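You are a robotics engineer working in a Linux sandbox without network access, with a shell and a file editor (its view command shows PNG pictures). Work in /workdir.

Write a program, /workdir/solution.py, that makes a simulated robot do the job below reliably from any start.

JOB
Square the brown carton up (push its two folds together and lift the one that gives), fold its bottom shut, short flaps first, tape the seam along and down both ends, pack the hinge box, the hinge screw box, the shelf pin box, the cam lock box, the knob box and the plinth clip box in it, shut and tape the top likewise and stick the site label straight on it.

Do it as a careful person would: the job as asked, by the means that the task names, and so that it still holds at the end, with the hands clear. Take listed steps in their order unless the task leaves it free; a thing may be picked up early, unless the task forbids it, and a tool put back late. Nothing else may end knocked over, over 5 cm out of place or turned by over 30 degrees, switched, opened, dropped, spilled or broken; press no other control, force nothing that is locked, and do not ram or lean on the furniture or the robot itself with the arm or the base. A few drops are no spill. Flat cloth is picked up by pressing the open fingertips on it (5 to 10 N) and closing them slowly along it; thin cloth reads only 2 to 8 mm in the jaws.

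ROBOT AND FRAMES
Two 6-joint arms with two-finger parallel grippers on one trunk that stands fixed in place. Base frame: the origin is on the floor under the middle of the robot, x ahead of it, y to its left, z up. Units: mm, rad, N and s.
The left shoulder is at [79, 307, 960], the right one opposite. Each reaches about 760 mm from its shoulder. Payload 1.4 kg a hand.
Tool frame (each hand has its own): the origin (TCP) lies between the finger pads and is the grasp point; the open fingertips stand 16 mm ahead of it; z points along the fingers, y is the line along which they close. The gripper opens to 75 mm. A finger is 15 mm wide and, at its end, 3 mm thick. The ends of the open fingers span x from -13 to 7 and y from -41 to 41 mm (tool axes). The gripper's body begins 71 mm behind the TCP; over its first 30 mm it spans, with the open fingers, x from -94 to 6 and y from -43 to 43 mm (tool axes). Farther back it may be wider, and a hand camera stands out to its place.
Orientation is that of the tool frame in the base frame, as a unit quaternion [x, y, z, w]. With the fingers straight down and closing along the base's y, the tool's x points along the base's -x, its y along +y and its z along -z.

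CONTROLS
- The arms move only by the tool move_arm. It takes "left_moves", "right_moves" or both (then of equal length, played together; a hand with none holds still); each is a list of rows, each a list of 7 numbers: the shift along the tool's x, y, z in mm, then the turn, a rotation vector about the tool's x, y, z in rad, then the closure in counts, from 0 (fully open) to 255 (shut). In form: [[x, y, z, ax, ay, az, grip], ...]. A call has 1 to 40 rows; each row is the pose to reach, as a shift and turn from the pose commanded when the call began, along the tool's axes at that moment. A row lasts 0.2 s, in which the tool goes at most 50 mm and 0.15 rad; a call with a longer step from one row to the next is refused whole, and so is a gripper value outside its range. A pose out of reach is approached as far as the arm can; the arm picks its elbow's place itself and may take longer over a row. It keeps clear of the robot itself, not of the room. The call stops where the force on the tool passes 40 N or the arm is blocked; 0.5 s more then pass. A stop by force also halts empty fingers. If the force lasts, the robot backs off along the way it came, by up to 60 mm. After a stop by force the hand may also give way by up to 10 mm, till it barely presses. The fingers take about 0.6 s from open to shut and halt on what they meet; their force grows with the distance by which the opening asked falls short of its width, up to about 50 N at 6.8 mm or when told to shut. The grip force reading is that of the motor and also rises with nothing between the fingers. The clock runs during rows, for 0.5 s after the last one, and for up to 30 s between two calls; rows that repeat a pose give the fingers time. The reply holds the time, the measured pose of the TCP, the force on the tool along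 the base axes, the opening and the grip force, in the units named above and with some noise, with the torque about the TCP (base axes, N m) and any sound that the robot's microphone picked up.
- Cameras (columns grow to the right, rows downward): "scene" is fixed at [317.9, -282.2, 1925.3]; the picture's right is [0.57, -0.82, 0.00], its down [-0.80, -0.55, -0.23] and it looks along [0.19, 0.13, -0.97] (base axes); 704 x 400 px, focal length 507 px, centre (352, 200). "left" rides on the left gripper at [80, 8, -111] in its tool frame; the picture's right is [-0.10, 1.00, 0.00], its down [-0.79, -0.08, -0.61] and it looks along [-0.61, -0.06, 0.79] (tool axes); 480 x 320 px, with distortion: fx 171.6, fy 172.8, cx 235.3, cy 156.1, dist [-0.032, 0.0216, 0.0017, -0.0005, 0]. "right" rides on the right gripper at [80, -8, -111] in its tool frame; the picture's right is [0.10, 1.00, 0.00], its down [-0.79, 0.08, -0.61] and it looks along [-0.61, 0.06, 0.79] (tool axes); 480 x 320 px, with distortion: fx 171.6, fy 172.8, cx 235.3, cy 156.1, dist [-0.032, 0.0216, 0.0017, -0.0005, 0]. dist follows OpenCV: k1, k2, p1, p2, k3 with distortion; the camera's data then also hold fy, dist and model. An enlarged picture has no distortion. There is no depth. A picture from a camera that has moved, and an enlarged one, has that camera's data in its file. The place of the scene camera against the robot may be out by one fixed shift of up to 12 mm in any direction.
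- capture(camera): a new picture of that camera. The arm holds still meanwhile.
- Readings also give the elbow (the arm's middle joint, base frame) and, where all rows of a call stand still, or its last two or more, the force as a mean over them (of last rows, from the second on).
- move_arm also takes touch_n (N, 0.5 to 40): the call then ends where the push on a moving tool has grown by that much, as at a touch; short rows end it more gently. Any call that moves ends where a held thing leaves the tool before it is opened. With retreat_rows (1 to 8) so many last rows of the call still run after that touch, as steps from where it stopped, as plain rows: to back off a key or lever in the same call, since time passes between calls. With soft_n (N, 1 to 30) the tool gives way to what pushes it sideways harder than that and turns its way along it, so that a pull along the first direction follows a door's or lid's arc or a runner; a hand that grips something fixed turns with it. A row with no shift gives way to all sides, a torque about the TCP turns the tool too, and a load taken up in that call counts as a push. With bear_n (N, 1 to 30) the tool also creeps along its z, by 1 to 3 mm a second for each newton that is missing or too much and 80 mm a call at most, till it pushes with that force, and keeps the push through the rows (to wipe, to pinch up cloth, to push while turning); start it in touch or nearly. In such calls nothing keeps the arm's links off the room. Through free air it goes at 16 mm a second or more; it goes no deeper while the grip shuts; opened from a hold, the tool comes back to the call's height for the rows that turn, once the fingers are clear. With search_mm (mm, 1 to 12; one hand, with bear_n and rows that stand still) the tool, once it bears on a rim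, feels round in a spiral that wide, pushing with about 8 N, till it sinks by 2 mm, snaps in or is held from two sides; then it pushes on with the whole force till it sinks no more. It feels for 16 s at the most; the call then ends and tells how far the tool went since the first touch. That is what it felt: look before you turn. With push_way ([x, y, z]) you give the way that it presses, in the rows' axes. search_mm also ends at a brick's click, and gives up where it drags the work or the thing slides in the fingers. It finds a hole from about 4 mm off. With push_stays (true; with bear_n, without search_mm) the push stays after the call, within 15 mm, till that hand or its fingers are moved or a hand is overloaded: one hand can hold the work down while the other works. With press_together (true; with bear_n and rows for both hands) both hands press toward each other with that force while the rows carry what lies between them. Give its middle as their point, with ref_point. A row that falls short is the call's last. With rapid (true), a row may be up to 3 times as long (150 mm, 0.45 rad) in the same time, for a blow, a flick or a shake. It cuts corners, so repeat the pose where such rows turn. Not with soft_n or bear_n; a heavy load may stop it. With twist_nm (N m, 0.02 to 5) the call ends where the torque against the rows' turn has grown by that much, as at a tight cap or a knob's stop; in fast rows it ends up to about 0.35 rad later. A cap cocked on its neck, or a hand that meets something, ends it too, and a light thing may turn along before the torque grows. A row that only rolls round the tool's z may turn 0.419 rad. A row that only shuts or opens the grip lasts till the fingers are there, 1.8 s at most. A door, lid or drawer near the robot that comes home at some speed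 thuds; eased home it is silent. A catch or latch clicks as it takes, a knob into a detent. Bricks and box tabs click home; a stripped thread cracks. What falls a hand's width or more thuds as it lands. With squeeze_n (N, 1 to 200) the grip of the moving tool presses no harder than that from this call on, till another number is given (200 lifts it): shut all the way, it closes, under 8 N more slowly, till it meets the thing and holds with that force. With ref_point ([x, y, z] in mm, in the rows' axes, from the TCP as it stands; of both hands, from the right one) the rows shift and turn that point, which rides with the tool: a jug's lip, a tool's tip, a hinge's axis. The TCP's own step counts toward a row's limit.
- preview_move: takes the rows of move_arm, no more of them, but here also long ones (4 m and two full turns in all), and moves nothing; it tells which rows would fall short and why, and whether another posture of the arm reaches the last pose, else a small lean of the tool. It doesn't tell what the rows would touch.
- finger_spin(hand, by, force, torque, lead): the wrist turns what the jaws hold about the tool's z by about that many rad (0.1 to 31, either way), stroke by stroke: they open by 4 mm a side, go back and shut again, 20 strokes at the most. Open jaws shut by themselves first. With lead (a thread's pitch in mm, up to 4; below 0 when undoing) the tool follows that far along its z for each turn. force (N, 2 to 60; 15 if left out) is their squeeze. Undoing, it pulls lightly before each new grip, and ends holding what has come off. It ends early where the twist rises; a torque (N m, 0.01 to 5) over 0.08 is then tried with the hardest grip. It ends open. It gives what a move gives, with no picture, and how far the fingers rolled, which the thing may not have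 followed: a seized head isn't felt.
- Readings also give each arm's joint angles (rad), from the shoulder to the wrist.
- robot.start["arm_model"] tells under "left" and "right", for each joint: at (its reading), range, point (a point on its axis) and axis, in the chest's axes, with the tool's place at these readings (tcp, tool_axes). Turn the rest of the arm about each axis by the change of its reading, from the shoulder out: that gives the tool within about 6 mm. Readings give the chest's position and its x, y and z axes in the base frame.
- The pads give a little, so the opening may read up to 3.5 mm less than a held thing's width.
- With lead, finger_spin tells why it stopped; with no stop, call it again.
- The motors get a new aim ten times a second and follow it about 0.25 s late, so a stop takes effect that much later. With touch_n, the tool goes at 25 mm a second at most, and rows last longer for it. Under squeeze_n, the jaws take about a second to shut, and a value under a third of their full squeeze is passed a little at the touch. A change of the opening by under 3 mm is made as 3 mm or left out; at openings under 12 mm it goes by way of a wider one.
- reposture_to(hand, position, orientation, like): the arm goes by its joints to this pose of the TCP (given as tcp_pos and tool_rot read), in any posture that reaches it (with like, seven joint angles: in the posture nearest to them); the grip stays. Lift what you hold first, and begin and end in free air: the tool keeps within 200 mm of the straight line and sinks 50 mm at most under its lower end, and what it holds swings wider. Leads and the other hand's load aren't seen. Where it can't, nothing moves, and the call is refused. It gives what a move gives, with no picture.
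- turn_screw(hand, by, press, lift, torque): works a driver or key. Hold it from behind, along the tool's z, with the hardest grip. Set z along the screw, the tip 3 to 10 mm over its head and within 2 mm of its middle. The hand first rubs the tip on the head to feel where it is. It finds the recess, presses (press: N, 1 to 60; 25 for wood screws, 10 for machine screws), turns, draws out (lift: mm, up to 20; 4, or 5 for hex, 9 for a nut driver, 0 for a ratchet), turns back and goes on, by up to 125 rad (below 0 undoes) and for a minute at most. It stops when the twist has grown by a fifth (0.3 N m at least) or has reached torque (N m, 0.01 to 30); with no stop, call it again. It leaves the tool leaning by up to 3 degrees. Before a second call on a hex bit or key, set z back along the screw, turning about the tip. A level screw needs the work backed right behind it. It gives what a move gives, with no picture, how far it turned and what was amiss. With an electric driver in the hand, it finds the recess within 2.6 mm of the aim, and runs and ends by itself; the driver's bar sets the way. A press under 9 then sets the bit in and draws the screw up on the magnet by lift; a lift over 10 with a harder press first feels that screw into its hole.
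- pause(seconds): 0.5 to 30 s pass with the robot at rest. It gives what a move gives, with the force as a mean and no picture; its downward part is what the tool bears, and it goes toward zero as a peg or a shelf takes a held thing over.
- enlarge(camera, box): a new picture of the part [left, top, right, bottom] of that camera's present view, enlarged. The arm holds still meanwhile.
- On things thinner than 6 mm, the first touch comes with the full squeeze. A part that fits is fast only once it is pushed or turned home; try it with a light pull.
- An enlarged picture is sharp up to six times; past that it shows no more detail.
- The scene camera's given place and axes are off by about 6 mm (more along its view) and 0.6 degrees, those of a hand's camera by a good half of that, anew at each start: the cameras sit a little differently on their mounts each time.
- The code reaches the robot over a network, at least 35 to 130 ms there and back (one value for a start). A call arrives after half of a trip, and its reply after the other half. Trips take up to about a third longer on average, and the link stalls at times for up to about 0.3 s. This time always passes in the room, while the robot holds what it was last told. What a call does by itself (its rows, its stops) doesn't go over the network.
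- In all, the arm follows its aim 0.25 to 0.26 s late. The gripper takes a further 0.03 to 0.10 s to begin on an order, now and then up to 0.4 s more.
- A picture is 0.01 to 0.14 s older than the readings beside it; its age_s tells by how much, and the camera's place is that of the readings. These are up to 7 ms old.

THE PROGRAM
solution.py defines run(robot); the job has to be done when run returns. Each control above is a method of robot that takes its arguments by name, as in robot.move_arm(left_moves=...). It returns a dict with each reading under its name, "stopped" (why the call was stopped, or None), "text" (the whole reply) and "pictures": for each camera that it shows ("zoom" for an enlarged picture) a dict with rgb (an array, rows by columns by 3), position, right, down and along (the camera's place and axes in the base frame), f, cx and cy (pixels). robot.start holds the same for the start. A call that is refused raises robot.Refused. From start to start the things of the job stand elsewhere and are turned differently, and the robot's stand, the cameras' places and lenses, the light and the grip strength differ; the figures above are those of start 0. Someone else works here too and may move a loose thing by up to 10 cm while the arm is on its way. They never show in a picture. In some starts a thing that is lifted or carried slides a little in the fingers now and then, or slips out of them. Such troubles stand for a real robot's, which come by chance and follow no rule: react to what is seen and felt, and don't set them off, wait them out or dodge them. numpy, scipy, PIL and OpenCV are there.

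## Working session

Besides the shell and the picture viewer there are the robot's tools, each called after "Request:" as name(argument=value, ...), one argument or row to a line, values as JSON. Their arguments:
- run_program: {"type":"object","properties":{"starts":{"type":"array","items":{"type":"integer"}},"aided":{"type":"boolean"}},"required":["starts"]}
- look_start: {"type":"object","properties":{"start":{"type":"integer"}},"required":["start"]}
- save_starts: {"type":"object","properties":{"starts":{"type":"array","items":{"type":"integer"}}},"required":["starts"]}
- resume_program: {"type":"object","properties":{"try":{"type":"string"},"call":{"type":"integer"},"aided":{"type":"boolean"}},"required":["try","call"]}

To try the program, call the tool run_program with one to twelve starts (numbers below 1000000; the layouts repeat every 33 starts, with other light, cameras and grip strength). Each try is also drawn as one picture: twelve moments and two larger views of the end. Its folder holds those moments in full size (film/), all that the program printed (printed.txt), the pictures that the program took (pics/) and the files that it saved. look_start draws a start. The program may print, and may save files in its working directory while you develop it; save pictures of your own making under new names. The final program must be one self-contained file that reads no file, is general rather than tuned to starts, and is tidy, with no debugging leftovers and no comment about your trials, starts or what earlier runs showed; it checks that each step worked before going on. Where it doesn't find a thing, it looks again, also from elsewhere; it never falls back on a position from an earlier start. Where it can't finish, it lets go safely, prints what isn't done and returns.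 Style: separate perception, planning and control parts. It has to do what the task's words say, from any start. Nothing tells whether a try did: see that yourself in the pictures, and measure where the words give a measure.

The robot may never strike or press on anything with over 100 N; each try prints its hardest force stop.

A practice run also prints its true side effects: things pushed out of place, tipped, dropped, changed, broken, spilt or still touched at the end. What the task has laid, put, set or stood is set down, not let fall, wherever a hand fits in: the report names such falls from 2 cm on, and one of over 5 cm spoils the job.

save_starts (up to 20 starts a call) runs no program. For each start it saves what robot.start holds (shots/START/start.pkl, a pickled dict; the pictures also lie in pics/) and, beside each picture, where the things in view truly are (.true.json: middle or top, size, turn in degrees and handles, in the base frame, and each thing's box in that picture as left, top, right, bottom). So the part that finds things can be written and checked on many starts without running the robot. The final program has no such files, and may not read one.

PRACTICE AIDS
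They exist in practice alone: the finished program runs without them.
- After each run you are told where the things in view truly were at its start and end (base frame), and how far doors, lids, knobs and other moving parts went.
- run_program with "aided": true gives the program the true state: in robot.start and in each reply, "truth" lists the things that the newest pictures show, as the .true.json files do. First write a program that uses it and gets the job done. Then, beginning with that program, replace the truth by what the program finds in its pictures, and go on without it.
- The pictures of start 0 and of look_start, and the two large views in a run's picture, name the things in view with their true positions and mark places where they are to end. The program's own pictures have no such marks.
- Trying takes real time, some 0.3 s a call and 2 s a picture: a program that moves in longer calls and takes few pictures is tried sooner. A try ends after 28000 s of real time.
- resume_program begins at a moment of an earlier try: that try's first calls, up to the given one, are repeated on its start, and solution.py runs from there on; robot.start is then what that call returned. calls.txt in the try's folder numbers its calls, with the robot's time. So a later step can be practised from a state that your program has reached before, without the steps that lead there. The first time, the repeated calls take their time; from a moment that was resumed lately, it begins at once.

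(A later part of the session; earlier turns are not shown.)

```bash
cd /workdir; ls; ls dev dev/exp runs
```

```text
dev
montage.py
pics
runs
shots
solution.py
start0
dev:
a_geometry.py
build.py
devtools.py
dry.py
exp
j_space.py
kin0.py
m_rig.py
off.py
s1.py
s2.py
s3.py
show.sh
t.py

dev/exp:
e1.py
e2.py
e3.py
e4.py
e5.py
e6.py
e6b.py
e7.py
e8.py
e9.py

runs:
002_start9
003_start10
004_start9
005_start10
006_start7
007_start7
008_start7
009_start7
010_start7
011_start7
012_start7
013_start7
014_start7
015_start7
016_start7
017_start7
018_start7
019_start7
020_start7
021_start7
022_start7
023_start7
024_start7
```

```bash
cd /workdir/dev; cat a_geometry.py j_space.py
```

```text
import math

import cv2
import numpy as np
from scipy import ndimage, optimize
from scipy.spatial.transform import Rotation

# ======================================================================================
# Geometry and arm kinematics (mm, rad)
# ======================================================================================

EX, EY, EZ = np.eye(3)
SIDES = ("left", "right")
OPEN, SHUT = 0, 255
DEG = math.pi / 180


def vec(*values):
    return np.array(values, float)


def unit(v):
    v = np.asarray(v, float)
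    return v / np.linalg.norm(v)


def turn(axis, angle):
    """Rotation matrix for an angle about an axis."""
    return spun(unit(axis) * angle)


def spun(vector):
    """Rotation matrix for a rotation vector."""
    return cv2.Rodrigues(np.asarray(vector, float))[0]


def rotvec(matrix):
    return Rotation.from_matrix(matrix).as_rotvec()


def wrap(angle, period=2 * math.pi):
    return (angle + period / 2) % period - period / 2


def other(side):
    return "left" if side == "right" else "right"


class Pose:
    """A rigid frame: origin p and axes R (columns)."""

    def __init__(self, p=(0, 0, 0), R=np.eye(3)):
        self.p = np.array(p, float)
        self.R = np.array(R, float)

    @staticmethod
    def flat(x, y, z, yaw):
        return Pose((x, y, z), turn(EZ, yaw))

    @staticmethod
    def aimed(p, z, x):
        """Frame at p with the given z axis and its x axis as near to x as may be."""
        z = unit(z)
        x = unit(np.asarray(x, float) - z * np.dot(x, z))
        return Pose(p, np.column_stack([x, np.cross(z, x), z]))

    def __matmul__(self, thing):
        if isinstance(thing, Pose):
            return Pose(self.p + self.R @ thing.p, self.R @ thing.R)
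        return np.asarray(thing, float) @ self.R.T + self.p

    def inv(self):
        return Pose(-self.R.T @ self.p, self.R.T)

    def moved(self, shift):
        """Shifted along the axes of the parent frame."""
        return Pose(self.p + np.asarray(shift, float), self.R)

    def stepped(self, shift):
        """Shifted along its own axes."""
        return Pose(self @ shift, self.R)

    def swung(self, point, axis, angle):
        """Turned about a line of the parent frame."""
        R = turn(axis, angle)
        return Pose(point + R @ (self.p - point), R @ self.R)

    def toward(self, goal, share):
        step = spun(rotvec(self.R.T @ goal.R) * share)
        return Pose(self.p + (goal.p - self.p) * share, self.R @ step)

    def gap(self, goal):
        """Distance and angle to another frame."""
        return np.linalg.norm(goal.p - self.p), np.linalg.norm(rotvec(self.R.T @ goal.R))

    @property
    def yaw(self):
        return math.atan2(self.R[1, 0], self.R[0, 0])


ARM_BASE = {"left": vec(60, 300, 960), "right": vec(60, -300, 960)}
SHOULDER_OUT, UPPER_ARM, FOREARM, FOREARM_RISE, WRIST_LINK = 20.0, 264.0, 245.0, 60.0, 74.0
WRIST_TO_TCP = vec(44.0, 0.0, 166.3)
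JOINT_LOW = vec(-2.58, -1.535, 0.035, -1.535, -1.535, -2.059)
JOINT_HIGH = vec(2.58, 2.059, 3.054, 1.535, 1.535, 2.059)


def arm_joints(side, tool):
    """Joint angles (swing, shoulder, elbow, pitch, yaw, roll) for a tool pose; None out of reach."""
    wrist = tool @ -WRIST_TO_TCP - ARM_BASE[side]
    swing = math.atan2(wrist[1], wrist[0])
    c, s = math.cos(swing), math.sin(swing)
    local = np.array([[c, s, 0], [-s, c, 0], [0, 0, 1]]) @ tool.R
    yaw = math.asin(max(-1.0, min(1.0, local[1, 2])))
    pitch = math.atan2(-local[2, 2], local[0, 2])
    up = vec(math.sin(pitch), 0, math.cos(pitch))
    roll = math.atan2(up @ local[:, 1], -up @ local[:, 0])
    out = math.hypot(wrist[0], wrist[1]) - SHOULDER_OUT - WRIST_LINK * math.cos(pitch)
    high = wrist[2] + WRIST_LINK * math.sin(pitch)
    fore, reach = math.hypot(FOREARM, FOREARM_RISE), math.hypot(out, high)
    cos_bend = (reach ** 2 - UPPER_ARM ** 2 - fore ** 2) / (2 * UPPER_ARM * fore)
    if abs(cos_bend) >= 1:
        return None
    bend = math.acos(cos_bend)
    shoulder = math.atan2(out, high) - math.atan2(fore * math.sin(bend), UPPER_ARM + fore * cos_bend)
    elbow = bend + math.atan2(FOREARM_RISE, FOREARM)
    return vec(swing, shoulder, elbow, pitch - shoulder - elbow + math.pi / 2, yaw, roll)


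def joint_room(side, tool):
    """How far (rad) the tightest joint is from its end; below zero if the pose can't be had."""
    q = arm_joints(side, tool)
    if q is None:
        return -1.0
    stretch = q[2] - math.atan2(FOREARM_RISE, FOREARM) - 0.25
    return min((q - JOINT_LOW).min(), (JOINT_HIGH - q).min(), stretch)


def arm_chain(side, q):
    """Points and axes of the six joints, and the tool's pose, for these joint angles."""
    frame, points, axes = Pose(ARM_BASE[side]), [], []
    links = ((vec(0, 0, 0), EZ, q[0]), (vec(SHOULDER_OUT, 0, 0), EY, q[1]),
             (vec(0, 0, UPPER_ARM), EY, q[2] - math.pi / 2), (vec(FOREARM, 0, FOREARM_RISE), EY, q[3]),
             (vec(WRIST_LINK, 0, 0), EZ, q[4]), (vec(0, 0, 0), EX, q[5]))
    for shift, axis, angle in links:
        frame = frame @ Pose(shift, turn(axis, angle))
        points.append(frame.p)
        axes.append(frame.R @ axis)
    return np.array(points), np.array(axes), (frame @ Pose.aimed((0, 0, 0), EX, -EZ)).stepped(WRIST_TO_TCP)


JOINT_STIFFNESS = vec(80, 80, 80, 10, 10, 10) * 1000.0


def pushing(side, tool, force, point=None, torque=(0, 0, 0)):
    """The aim that makes the soft arm stand at this pose while it exerts a force at a point."""
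    q = arm_joints(side, tool)
    if q is None:
        return tool
    points, axes, _ = arm_chain(side, q)
    point = tool.p if point is None else point
    torques = np.sum(axes * (np.cross(point - points, force) + torque), axis=1)
    return arm_chain(side, q + torques / JOINT_STIFFNESS)[2]


# ======================================================================================
# Planning: room for the arms, and ways through it
# ======================================================================================

class Block:
    """An obstacle in the shape of a box."""

    def __init__(self, pose, size):
        self.pose, self.half = pose, np.asarray(size, float) / 2

    def distance(self, points):
        beyond = np.abs((points - self.pose.p) @ self.pose.R) - self.half
        return np.linalg.norm(np.maximum(beyond, 0), axis=-1) + np.minimum(beyond.max(-1), 0)


FINGER_BALLS = np.array([(4, 13, 3), (-4, 13, 3), (3, -3, 4), (-22, -3, 4), (0, -22, 7), (-38, -22, 7),
                         (-4, -46, 12), (-35, -48, 14), (-60, -48, 13), (-84, -52, 11)], float)
HAND_BALLS = np.array([(-44, 0, -90, 32), (-44, 0, -125, 32), (-12, 24, -74, 19), (-12, -24, -74, 19),
                       (-77, 24, -74, 19), (-77, -24, -74, 19), (-80, 0, -88, 16),
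                       (10, 0, -112, 12), (45, 0, -112, 12), (80, 0, -112, 21)], float)


def hand_balls(gap):
    """Balls (x, y, z, radius) that cover a hand, in its tool frame; the fingertips come first."""
    x, z, radius = np.repeat(FINGER_BALLS, 2, axis=0).T
    y = (gap / 2 + radius) * np.tile([1, -1], len(FINGER_BALLS))
    return np.vstack([np.column_stack([x, y, z, radius]), HAND_BALLS])


def placed(pose, balls):
    return np.column_stack([pose @ balls[:, :3], balls[:, 3]])


def arm_balls(side, q, hand):
    """Balls that cover an arm and what its hand is made of or holds, in the base frame."""
    points, axes, tool = arm_chain(side, q)
    _, shoulder, elbow, knuckle, wrist, _ = points
    crook = elbow + turn(axes[2], -math.atan2(FOREARM, FOREARM_RISE)) @ unit(knuckle - elbow) * FOREARM_RISE
    balls = [(*wrist, 40), (*(wrist + axes[4] * 65), 42), (*knuckle, 45), (*elbow, 50)]
    balls += [(*(crook + (knuckle - crook) * share), 38) for share in (0.15, 0.35, 0.55, 0.78)]
    balls += [(*(shoulder + (elbow - shoulder) * share), 42) for share in (0.4, 0.7)]
    return np.vstack([placed(tool, hand), balls])


def clearance(balls, blocks, others=None):
    """The least distance from these balls to the blocks and to the other balls."""
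    least = min([(block.distance(balls[:, :3]) - balls[:, 3]).min() for block in blocks], default=1e3)
    if others is not None:
        apart = np.linalg.norm(balls[:, None, :3] - others[None, :, :3], axis=-1)
        least = min(least, (apart - balls[:, None, 3] - others[None, :, 3]).min())
    return least


def plan_way(side, start, goal, hand, blocks, others, margin=22.0):
    """Tool poses along a free way by the joints; near its ends it may be as tight as they are."""
    ends = [arm_joints(side, start), arm_joints(side, goal)]
    if ends[0] is None or ends[1] is None:
        return None
    end_balls = [arm_balls(side, q, hand) for q in ends]
    end_room = [clearance(balls, blocks, others) for balls in end_balls]

    def steps(a, b):
        return np.linspace(a, b, 2 + int(np.abs((b - a) * vec(1, 1, 0.9, 0.6, 0.5, 0.4)).max() / 0.04))[1:]

    def free(q):
        balls = arm_balls(side, q, hand)
        wanted = min([margin] + [room - 2 + 0.1 * np.abs(balls - near).max()
                                 for room, near in zip(end_room, end_balls)])
        return clearance(balls, blocks, others) >= wanted

    def open_between(a, b):
        line = steps(a, b)
        return all(free(line[k]) for k in sorted(range(len(line)), key=lambda k: k % 4))

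    def candidates():
        for rise in (60, 130, 220):
            for pose in (start, goal):
                yield pose.moved(EZ * rise)
                yield pose.stepped((0, 0, -0.6 * rise)).moved(EZ * 0.5 * rise)
        chance = np.random.default_rng(0)
        for _ in range(500):
            pose = start.toward(goal, np.clip(chance.uniform(-0.3, 1.3), 0, 1))
            spread = chance.uniform(0.2, 1)
            shift = (chance.normal(0, 110, 3) + EZ * chance.uniform(0, 300)) * spread
            yield Pose(pose.p + shift, spun(chance.normal(0, 0.5 * spread, 3)) @ pose.R)

    def search():
        if open_between(*ends):
            return ends
        trees = [[[ends[0]]], [[ends[1]]]]
        for pose in candidates():
            if joint_room(side, pose) < 0.03 or not free(arm_joints(side, pose)):
                continue
            q, joined = arm_joints(side, pose), []
            for tree in trees:
                nearest = sorted(tree[1:], key=lambda branch: np.abs(branch[-1] - q).max())[:3]
                branch = next((b for b in tree[:1] + nearest if open_between(b[-1], q)), None)
                if branch is not None:
                    tree.append(branch + [q])
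                    joined.append(branch)
            if len(joined) == 2:
                return joined[0] + [q] + joined[1][::-1]
        return None

    corners = search()
    if corners is None:
        return None
    return [arm_chain(side, q)[2] for a, b in zip(corners, corners[1:]) for q in steps(a, b)]


def ease(side, poses, shape, blocks, others=None, floor=-math.inf):
    """How comfortable these poses are: about 1 with good room at the joints and round the arm."""
    score = math.inf
    for pose in poses:
        score = min(score, joint_room(side, pose) / (14 * DEG))
        if score <= max(floor, -1):
            return score
    for k, pose in enumerate(poses):
        near = blocks[k] if isinstance(blocks[0], list) else blocks
        score = min(score, clearance(arm_balls(side, arm_joints(side, pose), shape), near, others) / 22)
        if score <= floor:
            break
    return score


def choose(side, options, poses_of, shape, blocks, others=None, cost=lambda option: 0.0):
    """The option whose poses are easiest, less its cost; and that ease."""
    best, best_value, best_ease = None, -math.inf, -math.inf
    for price, _, option in sorted((cost(option), k, option) for k, option in enumerate(options)):
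        if 1 - price <= best_value:
            break
        found = min(1.0, ease(side, poses_of(option), shape, blocks, others, best_value + price))
        if found - price > best_value:
            best, best_value, best_ease = option, found - price, found
    return best, best_ease
```

```bash
cd /workdir/dev; cat m_rig.py devtools.py build.py dry.py show.sh; cat exp/e8.py
```

```text
# ======================================================================================
# Control: the robot's calls in terms of poses in the base frame
# ======================================================================================

class Trouble(Exception):
    """A step that could not be done or did not work."""


class Rig:
    """Keeps track of what the hands were told and what they read, and turns paths into rows."""

    ROW_TIME = 0.2

    def __init__(self, robot):
        self.robot = robot
        self.at, self.force, self.moment, self.gap = {}, {}, {}, {}
        self.note(robot.start)
        self.aim = dict(self.at)
        self.grip = {side: OPEN for side in SIDES}
        self.load = {side: np.zeros((0, 4)) for side in SIDES}

    def note(self, reply):
        self.reply = reply
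        for side in SIDES:
            if side + "_tcp_pos" in reply:
                axes = Rotation.from_quat(reply[side + "_tool_rot"]).as_matrix()
                self.at[side] = Pose(reply[side + "_tcp_pos"], axes)
                self.force[side] = np.array(reply.get(side + "_mean force", reply[side + "_contact_force"]))
                self.moment[side] = np.array(reply[side + "_moment"])
                self.gap[side] = reply[side + "_finger_gap"]
        return reply

    def lag(self, side):
        """How far the hand is held off its aim: the soft arm's measure of a push."""
        return self.at[side].p - self.aim[side].p

    def move(self, speed=200.0, spin=0.7, settle=0, left=None, right=None, **options):
        """Go through waypoints (a pose, a closure, or a pair of them); False if it was stopped."""
        paths = {side: self._waypoints(side, path)
                 for side, path in (("left", left), ("right", right)) if path is not None}
        rows = self._rows(paths, speed, spin)
        for side in rows:
            rows[side] += rows[side][-1:] * settle
            allowed = min(-0.03, joint_room(side, self.aim[side]) - 0.01)
            if any(joint_room(side, pose) < allowed for pose, _ in rows[side]):
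                raise Trouble(f"the {side} hand cannot reach that far")
        while any(rows.values()):
            count = min(self._rows_in_one_call(side, rows[side]) for side in rows)
            if not self._play({side: rows[side][:count] for side in rows}, options):
                return False
            rows = {side: rows[side][count:] for side in rows}
        return True

    def _waypoints(self, side, path):
        points = [(self.aim[side], self.grip[side])]
        for goal in path if isinstance(path, list) else [path]:
            if isinstance(goal, Pose):
                goal = (goal, points[-1][1])
            points.append(goal if isinstance(goal, tuple) else (points[-1][0], goal))
        return points

    def _rows(self, paths, speed, spin):
        """Cut the hands' paths into rows of equal time, keeping the hands in step."""
        count = max(map(len, paths.values()))
        paths = {side: path + path[-1:] * (count - len(path)) for side, path in paths.items()}
        times = [0.0]
        for k in range(1, count):
            gaps = np.array([path[k - 1][0].gap(path[k][0]) for path in paths.values()])
            needed = (gaps / (speed, spin)).max() / self.ROW_TIME
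            times.append(times[-1] + (needed if needed > 1e-6 else 1.0))
        rows = {side: [] for side in paths}
        for place in np.interp(np.linspace(0, times[-1], math.ceil(times[-1]) + 1)[1:], times, range(count)):
            k = max(1, math.ceil(place - 1e-9))
            for side, path in paths.items():
                rows[side].append((path[k - 1][0].toward(path[k][0], place - k + 1), path[k][1]))
        return rows

    def _rows_in_one_call(self, side, rows):
        for count, (pose, _) in enumerate(rows[:40]):
            if self.aim[side].gap(pose)[1] > 2.8:
                return count
        return min(40, len(rows))

    def _play(self, rows, options):
        moves = {}
        for side, steps in rows.items():
            back = self.aim[side].inv()
            relative = [(back @ pose, grip) for pose, grip in steps]
            moves[side + "_moves"] = [[*map(float, step.p), *map(float, rotvec(step.R)), int(grip)]
                                      for step, grip in relative]
        reply = self.note(self.robot.move_arm(**moves, **options))
        halted = bool(reply["stopped"]) or "out of reach" in reply["text"]
        for side, steps in rows.items():
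            self.aim[side] = self.at[side] if halted else steps[-1][0]
            self.grip[side] = steps[-1][1]
        return not halted

    def shape(self, side):
        """Balls that cover a hand and its load, in the tool frame."""
        return np.vstack([hand_balls(self.gap[side]), self.load[side]])

    def balls(self, side):
        return arm_balls(side, arm_joints(side, self.at[side]), self.shape(side))

    def travel(self, side, goal, blocks, grip=None, speed=240.0):
        """Go through free air to a pose, round the blocks and the other arm."""
        shape = self.shape(side)
        if grip is not None:
            shape = np.vstack([shape, hand_balls(75 * (1 - grip / SHUT))])
        way = plan_way(side, self.aim[side], goal, shape, blocks, self.balls(other(side)))
        if way is None:
            raise Trouble(f"no free way for the {side} hand")
        grip = self.grip[side] if grip is None else grip
        if not self.move(speed, **{side: [(pose, grip) for pose in way]}):
            raise Trouble(f"the {side} hand was stopped on its way")

    def jump(self, side, pose):
        """Go by the joints to a pose in free air; afterwards the aim is known exactly."""
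        quaternion = Rotation.from_matrix(pose.R).as_quat()
        self.note(self.robot.reposture_to(hand=side, position=[*map(float, pose.p)],
                                          orientation=[*map(float, quaternion)]))
        self.aim[side] = pose

    def capture(self, camera):
        return View(self.robot.capture(camera=camera)["pictures"][camera])

    def enlarge(self, camera, box):
        return View(self.robot.enlarge(camera=camera, box=[int(v) for v in box])["pictures"]["zoom"])


class View:
    """A picture with its camera."""

    def __init__(self, picture):
        self.rgb = np.ascontiguousarray(picture["rgb"], np.uint8)
        axes = np.column_stack([picture["right"], picture["down"], picture["along"]])
        self.pose = Pose(picture["position"], Rotation.from_matrix(axes).as_matrix())
        self.f = vec(picture["f"], picture.get("fy", picture["f"]))
        self.centre = vec(picture["cx"], picture["cy"]) - 0.5
        self.size = vec(self.rgb.shape[1], self.rgb.shape[0])

    def project(self, points):
        local = self.pose.inv() @ points
        return self.centre + self.f * local[..., :2] / np.maximum(local[..., 2:], 1e-3)

    def rays(self, pixels):
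        flat = (np.asarray(pixels, float) - self.centre) / self.f
        return np.concatenate([flat, np.ones(flat.shape[:-1] + (1,))], -1) @ self.pose.R.T

    def at_height(self, pixels, z):
        rays = self.rays(pixels)
        return self.pose.p + rays * (z - self.pose.p[2]) / rays[..., 2:]

    def box_round(self, points):
        """The part of the picture, in its own proportions, that holds these points."""
        pixels = self.project(np.asarray(points, float))
        low, high = pixels.min(0), pixels.max(0)
        half = self.size / 2 * float(np.clip(((high - low) / self.size).max(), 1 / 6, 1))
        middle = np.clip((low + high) / 2, half, self.size - half)
        return np.concatenate([middle - half, middle + half]).round()


# ---------------- development aids (not part of the final program) ----------------
import pickle, json, time, sys
np.set_printoptions(precision=1, suppress=True, linewidth=170)
_LOG = []
def log(*a):
    _LOG.append(' '.join(f'{x:.2f}' if isinstance(x, float) else str(x) for x in a))
    with open('log.txt', 'w') as f: f.write('\n'.join(_LOG) + '\n')

class Spy:
    def __init__(self, robot, n0=0):
        self._r = robot; self.n = n0; self.Refused = robot.Refused; self.start = robot.start
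        self.truth = {t['name']: t for t in robot.start.get('truth', [])}; self.fresh = list(self.truth); self.clock = 0
    def __getattr__(self, name):
        f = getattr(self._r, name)
        def call(**k):
            self.n += 1
            r = f(**k)
            self.clock = r.get('clock', self.clock)
            if r.get('truth'):
                self.truth.update({t['name']: t for t in r['truth']}); self.fresh = [t['name'] for t in r['truth']]
            extra = [l for l in r['text'].split('\n') if not l.startswith(('clock', 'left_', 'right_', 'chest', 'taken', 'left joints', 'right joints'))]
            if extra and name not in ('enlarge',): log('   !!', self.n, name, ' | '.join(extra))
            return r
        return call

def st(rig, tag, sides=SIDES):
    log(f'[{rig.robot.n} t{rig.robot.clock:.0f}] {tag}', *[f'| {s[0]} {I(rig.at[s].p)} lag {I(rig.lag(s))} rot {I(rotvec(rig.at[s].R @ rig.aim[s].R.T) / DEG)} F {I(rig.force[s])} g{rig.gap[s]:.1f}' for s in sides])

def I(v): return ','.join(str(int(round(x))) for x in v)

def zoom(rig, centre, radius, camera='scene'):
    if camera == 'scene':
        if not hasattr(rig, 'devscene'): rig.devscene = rig.capture('scene')
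        v = rig.devscene
    else:
        v = rig.capture(camera)
    c = np.array(centre, float)
    return rig.enlarge(camera, v.box_round([c + v.pose.R[:, 1] * radius, c - v.pose.R[:, 1] * radius]))

def carton_truth(rig):
    T = rig.robot.truth; out = []
    for n in sorted(rig.robot.fresh):
        t = T[n]
        if n == 'brown carton': out.append(f"carton {t['centre']} yaw {t['yaw']} tilt {t['tilt']}")
        elif 'carton' in n and 'now' in t: out.append(''.join(w[0] for w in n.split()[2:]) + f" {t['now']:.3g}")
    log('    truth:', ', '.join(out))

def checkpoint(rig, name, **extra):
    rig.note(rig.robot.pause(seconds=0.5))
    enc = lambda v: ('POSE', v.p.tolist(), v.R.tolist()) if isinstance(v, Pose) else v
    with open(f'cp_{name}.pkl', 'wb') as f:
        pickle.dump(dict(n=rig.robot.n, aim={s: enc(rig.aim[s]) for s in SIDES}, grip=rig.grip, extra={k: enc(v) for k, v in extra.items()}), f)
    log('== checkpoint', name, 'call', rig.robot.n)

def begin(robot):
    cp = pickle.loads(RESUME) if RESUME else None
    rig = Rig(Spy(robot, cp['n'] if cp else 0))
    dec = lambda v: Pose(v[1], v[2]) if isinstance(v, tuple) and v and isinstance(v[0], str) and v[0] == 'POSE' else v
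    if cp:
        rig.aim = {s: dec(cp['aim'][s]) for s in SIDES}; rig.grip = cp['grip']
        return rig, {k: dec(v) for k, v in cp['extra'].items()}
    for s in SIDES: rig.jump(s, Pose.aimed(rig.at[s].p, -EZ, -EX))
    return rig, {}

def hand(p, heading=0.0, pitch=90.0, roll=0.0):
    """degrees"""
    R = turn(EZ, heading * DEG) @ turn(EY, pitch * DEG) @ np.array([[0, 0, 1], [0, 1, 0], [-1, 0, 0]]) @ turn(EZ, roll * DEG)
    return Pose(p, R)

def chk(side, poses, tag=''):
    poses = poses if isinstance(poses, list) else [poses]
    for i, P in enumerate(poses):
        if isinstance(P, tuple): P = P[0]
        if isinstance(P, Pose) and joint_room(side, P) < 0.0:
            q = arm_joints(side, P)
            log('   ?? out of reach', tag, side, i, P.p, None if q is None else q / DEG)
    return poses

TIP = vec(-2, 0, 16)
def tipat(p, R):
    R = R.R if isinstance(R, Pose) else R
    return Pose(np.asarray(p, float) - R @ TIP, R)

def wallgrip(W, sg, phi, alpha, cam):
    d = vec(math.cos(phi * DEG), 0, -math.sin(phi * DEG)); m = sg * EY
    return W @ Pose.aimed((0, 0, 0), -m * math.cos(alpha * DEG) + d * math.sin(alpha * DEG), cam * m).stepped((7 * cam, 0, -16))

DRY = False
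def world7():
    B = [Block(Pose((550, -100, 690)), (700, 1200, 100)), Block(Pose((0, 0, 850)), (330, 800, 100)),
         Block(Pose.flat(604, 118, 777, -21 * DEG), (120, 118, 76)), Block(Pose((760, -140, 800)), (260, 420, 120))]
    B += [Block(Pose.flat(x, y, 758, a * DEG), (50, 76, 38)) for x, y, a in ((405, 319, -64), (342, 158, 165), (289, 64, 177), (524, 317, -144), (295, 280, 122), (437, 108, -72))]
    return B

def rate(side, poses, gap, blocks, skip=0):
    room = min(joint_room(side, P) for P in poses)
    if room < -0.3: return room / DEG, -99
    H = hand_balls(gap)[skip:]
    return room / DEG, min(clearance(arm_balls(side, arm_joints(side, P), H), blocks[k] if isinstance(blocks[0], list) else blocks) for k, P in enumerate(poses))

ATTITUDES = [hand((0, 0, 0), h, p, r).R for p in range(0, 91, 15) for h in (range(-150, 151, 15) if p < 90 else (0,)) for r in range(-180, 180, 30)]
def attitude(side, tips, blocks, want, gap=0, others=None, skip=8, tag=''):
    want = unit(want)
    R, e = choose(side, ATTITUDES, lambda R: [tipat(p, R) for p in tips], hand_balls(gap)[skip:], blocks, others, lambda R: 0.6 * math.acos(min(1, R[:, 2] @ want)))
    log('plan', tag, side, f'ease {e:.2f} z', I(R[:, 2] * 100), 'x', I(R[:, 0] * 100))
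    return R

def tube(rig):
    """lying tube from the truth: base frame on the table and wall angle"""
    rig.capture('scene'); T = rig.robot.truth
    if DRY: return Pose.flat(410, -219, 740, 0), 88 * DEG
    t = T['brown carton left wall']; a = t['axis']; C = Pose.flat(*t['pivot'][:2], 740, math.atan2(-a[1], -a[0]))
    ang = t['now'] * DEG
    log('    tube', 'brown carton left wall' in rig.robot.fresh, t['now'], t['pivot'], t['centre'], a)
    c = Pose(t['centre'][:2] + [740], C.R).stepped((0, 85 * math.cos(ang) - 122, 0))
    return c, ang
import sys,glob
# usage: build.py exp.py [checkpoint.pkl]
parts=sorted(glob.glob('/workdir/dev/[a-z]_*.py'))
src=''.join(open(p).read() for p in parts)+open('/workdir/dev/devtools.py').read()
src+='\nRESUME = %r\n'%(open(sys.argv[2],'rb').read() if len(sys.argv)>2 else None)
src+=open(sys.argv[1]).read()
compile(src,'solution.py','exec')
open('/workdir/solution.py','w').write(src)
# dry.py: run /workdir/solution.py against an ideal robot (no physics)
import pickle,sys,os,numpy as np
os.chdir('/tmp'); G={}; exec(compile(open('/workdir/solution.py').read(),'/workdir/solution.py','exec'),G)
Pose,Rotation,SIDES=G['Pose'],G['Rotation'],G['SIDES']
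class Fake:
    class Refused(Exception): pass
    def __init__(s):
        s.start=pickle.load(open(f'/workdir/shots/{sys.argv[1] if len(sys.argv)>1 else 7}/start.pkl','rb')); s.pics=s.start['pictures']; s.clock=0
        s.P={h:Pose(s.start[h+'_tcp_pos'],Rotation.from_quat(s.start[h+'_tool_rot']).as_matrix()) for h in SIDES}; s.g={h:0 for h in SIDES}
        if G['RESUME']:
            cp=pickle.loads(G['RESUME']); s.P={h:Pose(*cp['aim'][h][1:]) for h in SIDES}; s.g=dict(cp['grip'])
        s.start.update(s.r())
    def r(s):
        d=dict(stopped=None,text='clock',clock=s.clock)
        for h in SIDES: d.update({h+'_tcp_pos':s.P[h].p,h+'_tool_rot':Rotation.from_matrix(s.P[h].R).as_quat(),h+'_contact_force':[0,0,0],h+'_moment':[0,0,0],h+'_finger_gap':75*(1-s.g[h]/255)})
        return d
    def move_arm(s,**k):
        for h in SIDES:
            if h+'_moves' in k:
                r=k[h+'_moves'][-1]; s.P[h]=s.P[h]@Pose(r[:3],G['spun'](r[3:6])); s.g[h]=r[6]; n=len(k[h+'_moves'])
        s.clock+=n*.2+.6; return s.r()
    def reposture_to(s,hand,position,orientation): s.P[hand]=Pose(position,Rotation.from_quat(orientation).as_matrix()); return s.r()
    def pause(s,seconds): return s.r()
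    def capture(s,camera): return dict(pictures=s.pics,text='clock')
    def enlarge(s,camera,box): return dict(pictures={'zoom':s.pics[camera]},text='clock')
G['DRY']=True
G['log']=lambda *a: print(*a) if str(a[0]).strip().startswith(('??','plan')) else None
f=Fake(); G['run'](f); print('dry ok',round(f.clock),'s')
#!/bin/bash
# show.sh [cols] [scale] [pattern]
cd /workdir; R=$(ls -d runs/* | tail -1); echo $R; cat $R/log.txt; tail -5 $R/printed.txt; python3 montage.py /tmp/m.png ${1:-4} ${2:-0.65} $R/pics/${3:-*_zoom}.png
import itertools
def turn_over(rig,B,K0,K1,a,b,look,f=9):
    """K0,K1: flat frames at the walls' centre before/after; a: height before, b: height after"""
    def Kp(t,up=10):
        P=K0.toward(K1,t); P.p[2]=740+a*math.cos(t*math.pi/2)+b*math.sin(t*math.pi/2)+up
        return Pose(P.p,P.R@turn(EY,t*math.pi/2))
    path=[Kp(0,0)]+[Kp(t) for t in (.25,.5,.75)]+[Kp(1,0)]
    size=(272,230,178) if a<100 else (178,230,272)
    def pose(s,par,K,off=0):
        sg=1 if s=='left' else -1; W=K.stepped((0,(124+off)*sg,0))
        if s=='right': return wallgrip(W,sg,par[0],par[1],-1)
        return tipat(W.p,wallgrip(W,sg,par[0],par[1],1).R@turn(EZ,par[2]*DEG))
    par={}
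    for s,opts in (('right',itertools.product(range(-10,50,5),(35,40,45))),('left',itertools.product(range(0,70,10),(30,45),range(-180,180,30)))):
        par[s],e=choose(s,list(opts),lambda o:[pose(s,o,k) for k in path],hand_balls(0 if s=='left' else 70)[8:],[B+[Block(k,size)] for k in path]); log('plan',s,e,par[s])
    def G(s,K,off=0,f=0):
        sg=1 if s=='left' else -1
        return pushing(s,pose(s,par[s],K,off),-sg*f*K.R[:,1],K@(0,124*sg,0))
    def both(L,**k): return rig.move(**{s:[G(s,*x) for x in L] for s in SIDES},**k)
    BB=B+[Block(path[0],vec(*size)+(0,40,0))]
    rig.travel('left',G('left',path[0],40),BB,SHUT); rig.travel('right',G('right',path[0],40),BB,17)
    both([(path[0],14),(path[0],-4),(path[0],0,f)],speed=40,settle=2); look('sq')
    both([(Kp(t),0,f) for t in np.linspace(0,.5,6)],speed=100,spin=.5,settle=2); look('half')
    both([(Kp(t),0,f) for t in np.linspace(.5,1,6)],speed=100,spin=.5,settle=2); look('up')
    both([(Kp(1,-4),0,f)],speed=40,settle=2)
    both([(Kp(1,-4),0,0),(Kp(1,-4),40)],speed=80); look('free')
    BB=B+[Block(path[-1],vec(*size)+(0,40,0))]
    rig.travel('left',hand((330,200,1000),0,70),BB); rig.travel('right',hand((330,-560,1000),-45,70),BB); look('away')
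def run(robot):
    rig,X=begin(robot); C=Pose.flat(410,-119,740,-1*DEG)
    B=world7()+[Block(Pose((440,-525,769)),(330,125,58))]
    def look(tag): st(rig,tag); zoom(rig,(410,-200,860),220); carton_truth(rig)
    def L(C,y,z,lean=45): return tipat(C@(0,y,z),C.R@turn(EX,-lean*DEG)@hand((0,0,0),0,80,0).R)
    def arc(C,a,lean=20,r=155,gap=0):
        y,z=-120-r*math.cos(a*DEG)-5*math.sin(a*DEG),4+r*math.sin(a*DEG)-5*math.cos(a*DEG)
        return (tipat(C@(0,y,z),C.R@turn(EX,lean*DEG)@hand((0,0,0),0,85,0).R).stepped((0,gap/2,0)),int(255-gap*3.4))
    rig.move(left=[L(C,140,30),L(C,128,10)],right=[arc(C,50)[0].moved((0,0,90)),arc(C,50)],speed=100)
    rig.move(right=[arc(C,a) for a in range(50,91,10)],speed=80)
    C=C.stepped((0,-50,0))
    rig.move(left=L(C,128,10),right=arc(C,90),speed=60)
    rig.move(right=[arc(C,90,gap=g) for g in (25,50,75)]+[arc(C,100,12,150,75),arc(C,108,10,149,75)],speed=50); look('fork')
    rig.move(left=[L(C,190,60),L(C,300,170)])
    rig.move(right=[arc(C,a,10,np.interp(a,(108,143),(149,140)),75) for a in (115,125,135,143)],speed=80,settle=8); look('over')
    rig.move(right=[arc(C,a,10,r,75) for a,r in ((135,145),(120,152),(100,160),(85,165),(85,200))],speed=80); look('back')
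    C,a=tube(rig)
    checkpoint(rig,'sq2',C=C)
    turn_over(rig,B,C.stepped((0,-85*math.cos(a),0)),Pose.flat(420,-200,0,-10*DEG),89,136,look)
    checkpoint(rig,'stand')
```

View /workdir/start0/pics/000_scene.png

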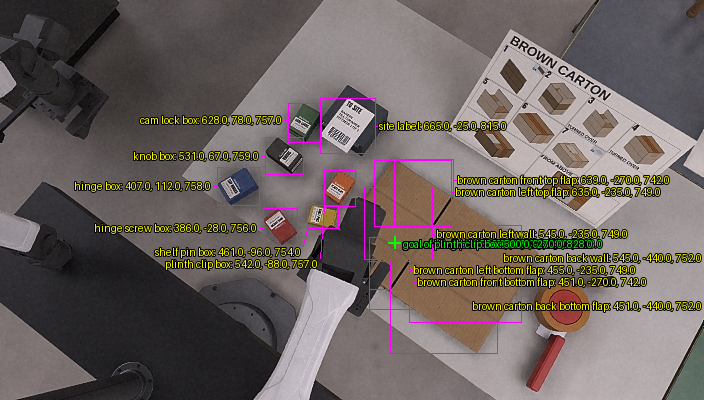

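```bash
cd /workdir; ls runs/002_start9 runs/002_start9/pics runs/003_start10/pics runs/005_start10/pics | head -120; cat dev/exp/e5.py; cat montage.py
```

```text
runs/002_start9:
calls.txt
film
film.png
pics
printed.txt
solution.py

runs/002_start9/pics:
000_left.json
000_left.png
000_right.json
000_right.png
000_scene.json
000_scene.png
001_zoom.json
001_zoom.png
002_zoom.json
002_zoom.png
003_zoom.json
003_zoom.png
004_zoom.json
004_zoom.png
005_zoom.json
005_zoom.png
006_zoom.json
006_zoom.png
007_zoom.json
007_zoom.png
008_zoom.json
008_zoom.png

runs/003_start10/pics:
000_left.json
000_left.png
000_right.json
000_right.png
000_scene.json
000_scene.png
001_zoom.json
001_zoom.png
002_zoom.json
002_zoom.png
003_zoom.json
003_zoom.png
004_zoom.json
004_zoom.png
005_zoom.json
005_zoom.png
006_zoom.json
006_zoom.png
007_zoom.json
007_zoom.png
008_zoom.json
008_zoom.png

runs/005_start10/pics:
000_left.json
000_left.png
000_right.json
000_right.png
000_scene.json
000_scene.png
005_scene.json
005_scene.png
006_zoom.json
006_zoom.png
007_zoom.json
007_zoom.png
009_zoom.json
009_zoom.png
010_zoom.json
010_zoom.png
013_zoom.json
013_zoom.png
014_zoom.json
014_zoom.png
015_right.json
015_right.png
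017_right.json
017_right.png
020_right.json
020_right.png
021_zoom.json
021_zoom.png
023_right.json
023_right.png
024_zoom.json
024_zoom.png
026_right.json
026_right.png
027_zoom.json
027_zoom.png
def gun(rig,where,r=150):
    zoom(rig,where,r); t=rig.robot.truth.get('red tape gun'); log('   gun',t if 'red tape gun' in rig.robot.fresh else None)
    return Pose.flat(*t['centre'],t['yaw']*DEG)
def run(robot):
    rig,X=begin(robot)
    rig.move(right=(hand((380,-350,950),-20,80),OPEN))
    G=gun(rig,(450,-515,770))
    H=G@hand((-80,-14,0),0,90)
    rig.move(right=chk('right',[(H.moved((0,0,80)),100),H]),speed=120,settle=2); st(rig,'at',['right']); rig.capture('right')
    rig.move(right=SHUT,settle=4); st(rig,'shut',['right'])
    rig.move(right=H.moved((0,0,40)),speed=60,settle=4); st(rig,'lift',['right']); log(rig.moment['right']*1000); gun(rig,G.p)
    G2=Pose.flat(400,-520,769,60*DEG); H2=G2@G.inv()@H
    rig.move(right=chk('right',[H2.moved((0,0,40)),H2.moved((0,0,2))]),speed=80,settle=2); st(rig,'laid',['right'])
    rig.move(right=[100,100,100,H2.moved((0,0,100))]); G=gun(rig,G2.p)
    H=G@hand((-48,-14,0),180,90)
    rig.move(right=chk('right',[G@hand((-60,-14,100),-90,90),H.moved((0,0,80)),H]),speed=120,settle=2); st(rig,'at',['right']); rig.capture('right')
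    rig.move(right=SHUT,settle=4); st(rig,'shut',['right']); G=gun(rig,G.p); rig.capture('right')
    held=rig.at['right'].inv()@G
    rig.move(right=H.moved((0,0,60)),speed=60,settle=4); st(rig,'lift',['right']); log(rig.moment['right']*1000); gun(rig,G.p); rig.capture('right')
    P=hand((480,-400,1050),0,0)
    rig.move(right=chk('right',[H.moved((0,0,180)),hand((450,-420,1030),-60,50),P]),settle=4); st(rig,'hang',['right']); log(rig.moment['right']*1000); gun(rig,P.p); rig.capture('right')
    checkpoint(rig,'hang',held=held)
import sys,cv2,numpy as np
def mont(files,cols,out,scale=1.0,labels=True):
    ims=[cv2.imread(f) for f in files]
    ims=[cv2.resize(i,None,fx=scale,fy=scale,interpolation=cv2.INTER_AREA if scale<1 else cv2.INTER_CUBIC) for i in ims]
    h=max(i.shape[0] for i in ims); w=max(i.shape[1] for i in ims)
    rows=(len(ims)+cols-1)//cols
    M=np.zeros((rows*h,cols*w,3),np.uint8)
    for k,i in enumerate(ims):
        i=i.copy()
        if labels: cv2.putText(i,files[k][-28:],(3,12),cv2.FONT_HERSHEY_SIMPLEX,0.4,(0,255,255),1)
        M[k//cols*h:k//cols*h+i.shape[0],k%cols*w:k%cols*w+i.shape[1]]=i
    cv2.imwrite(out,M)
if __name__=='__main__':
    mont(sys.argv[4:],int(sys.argv[2]),sys.argv[1],float(sys.argv[3]))
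```

```bash
cd /workdir; python3 montage.py /tmp/m.png 3 0.66 runs/002_start9/pics/*zoom.png runs/005_start10/pics/02[147]_zoom.png
```

```text
(no output)
```

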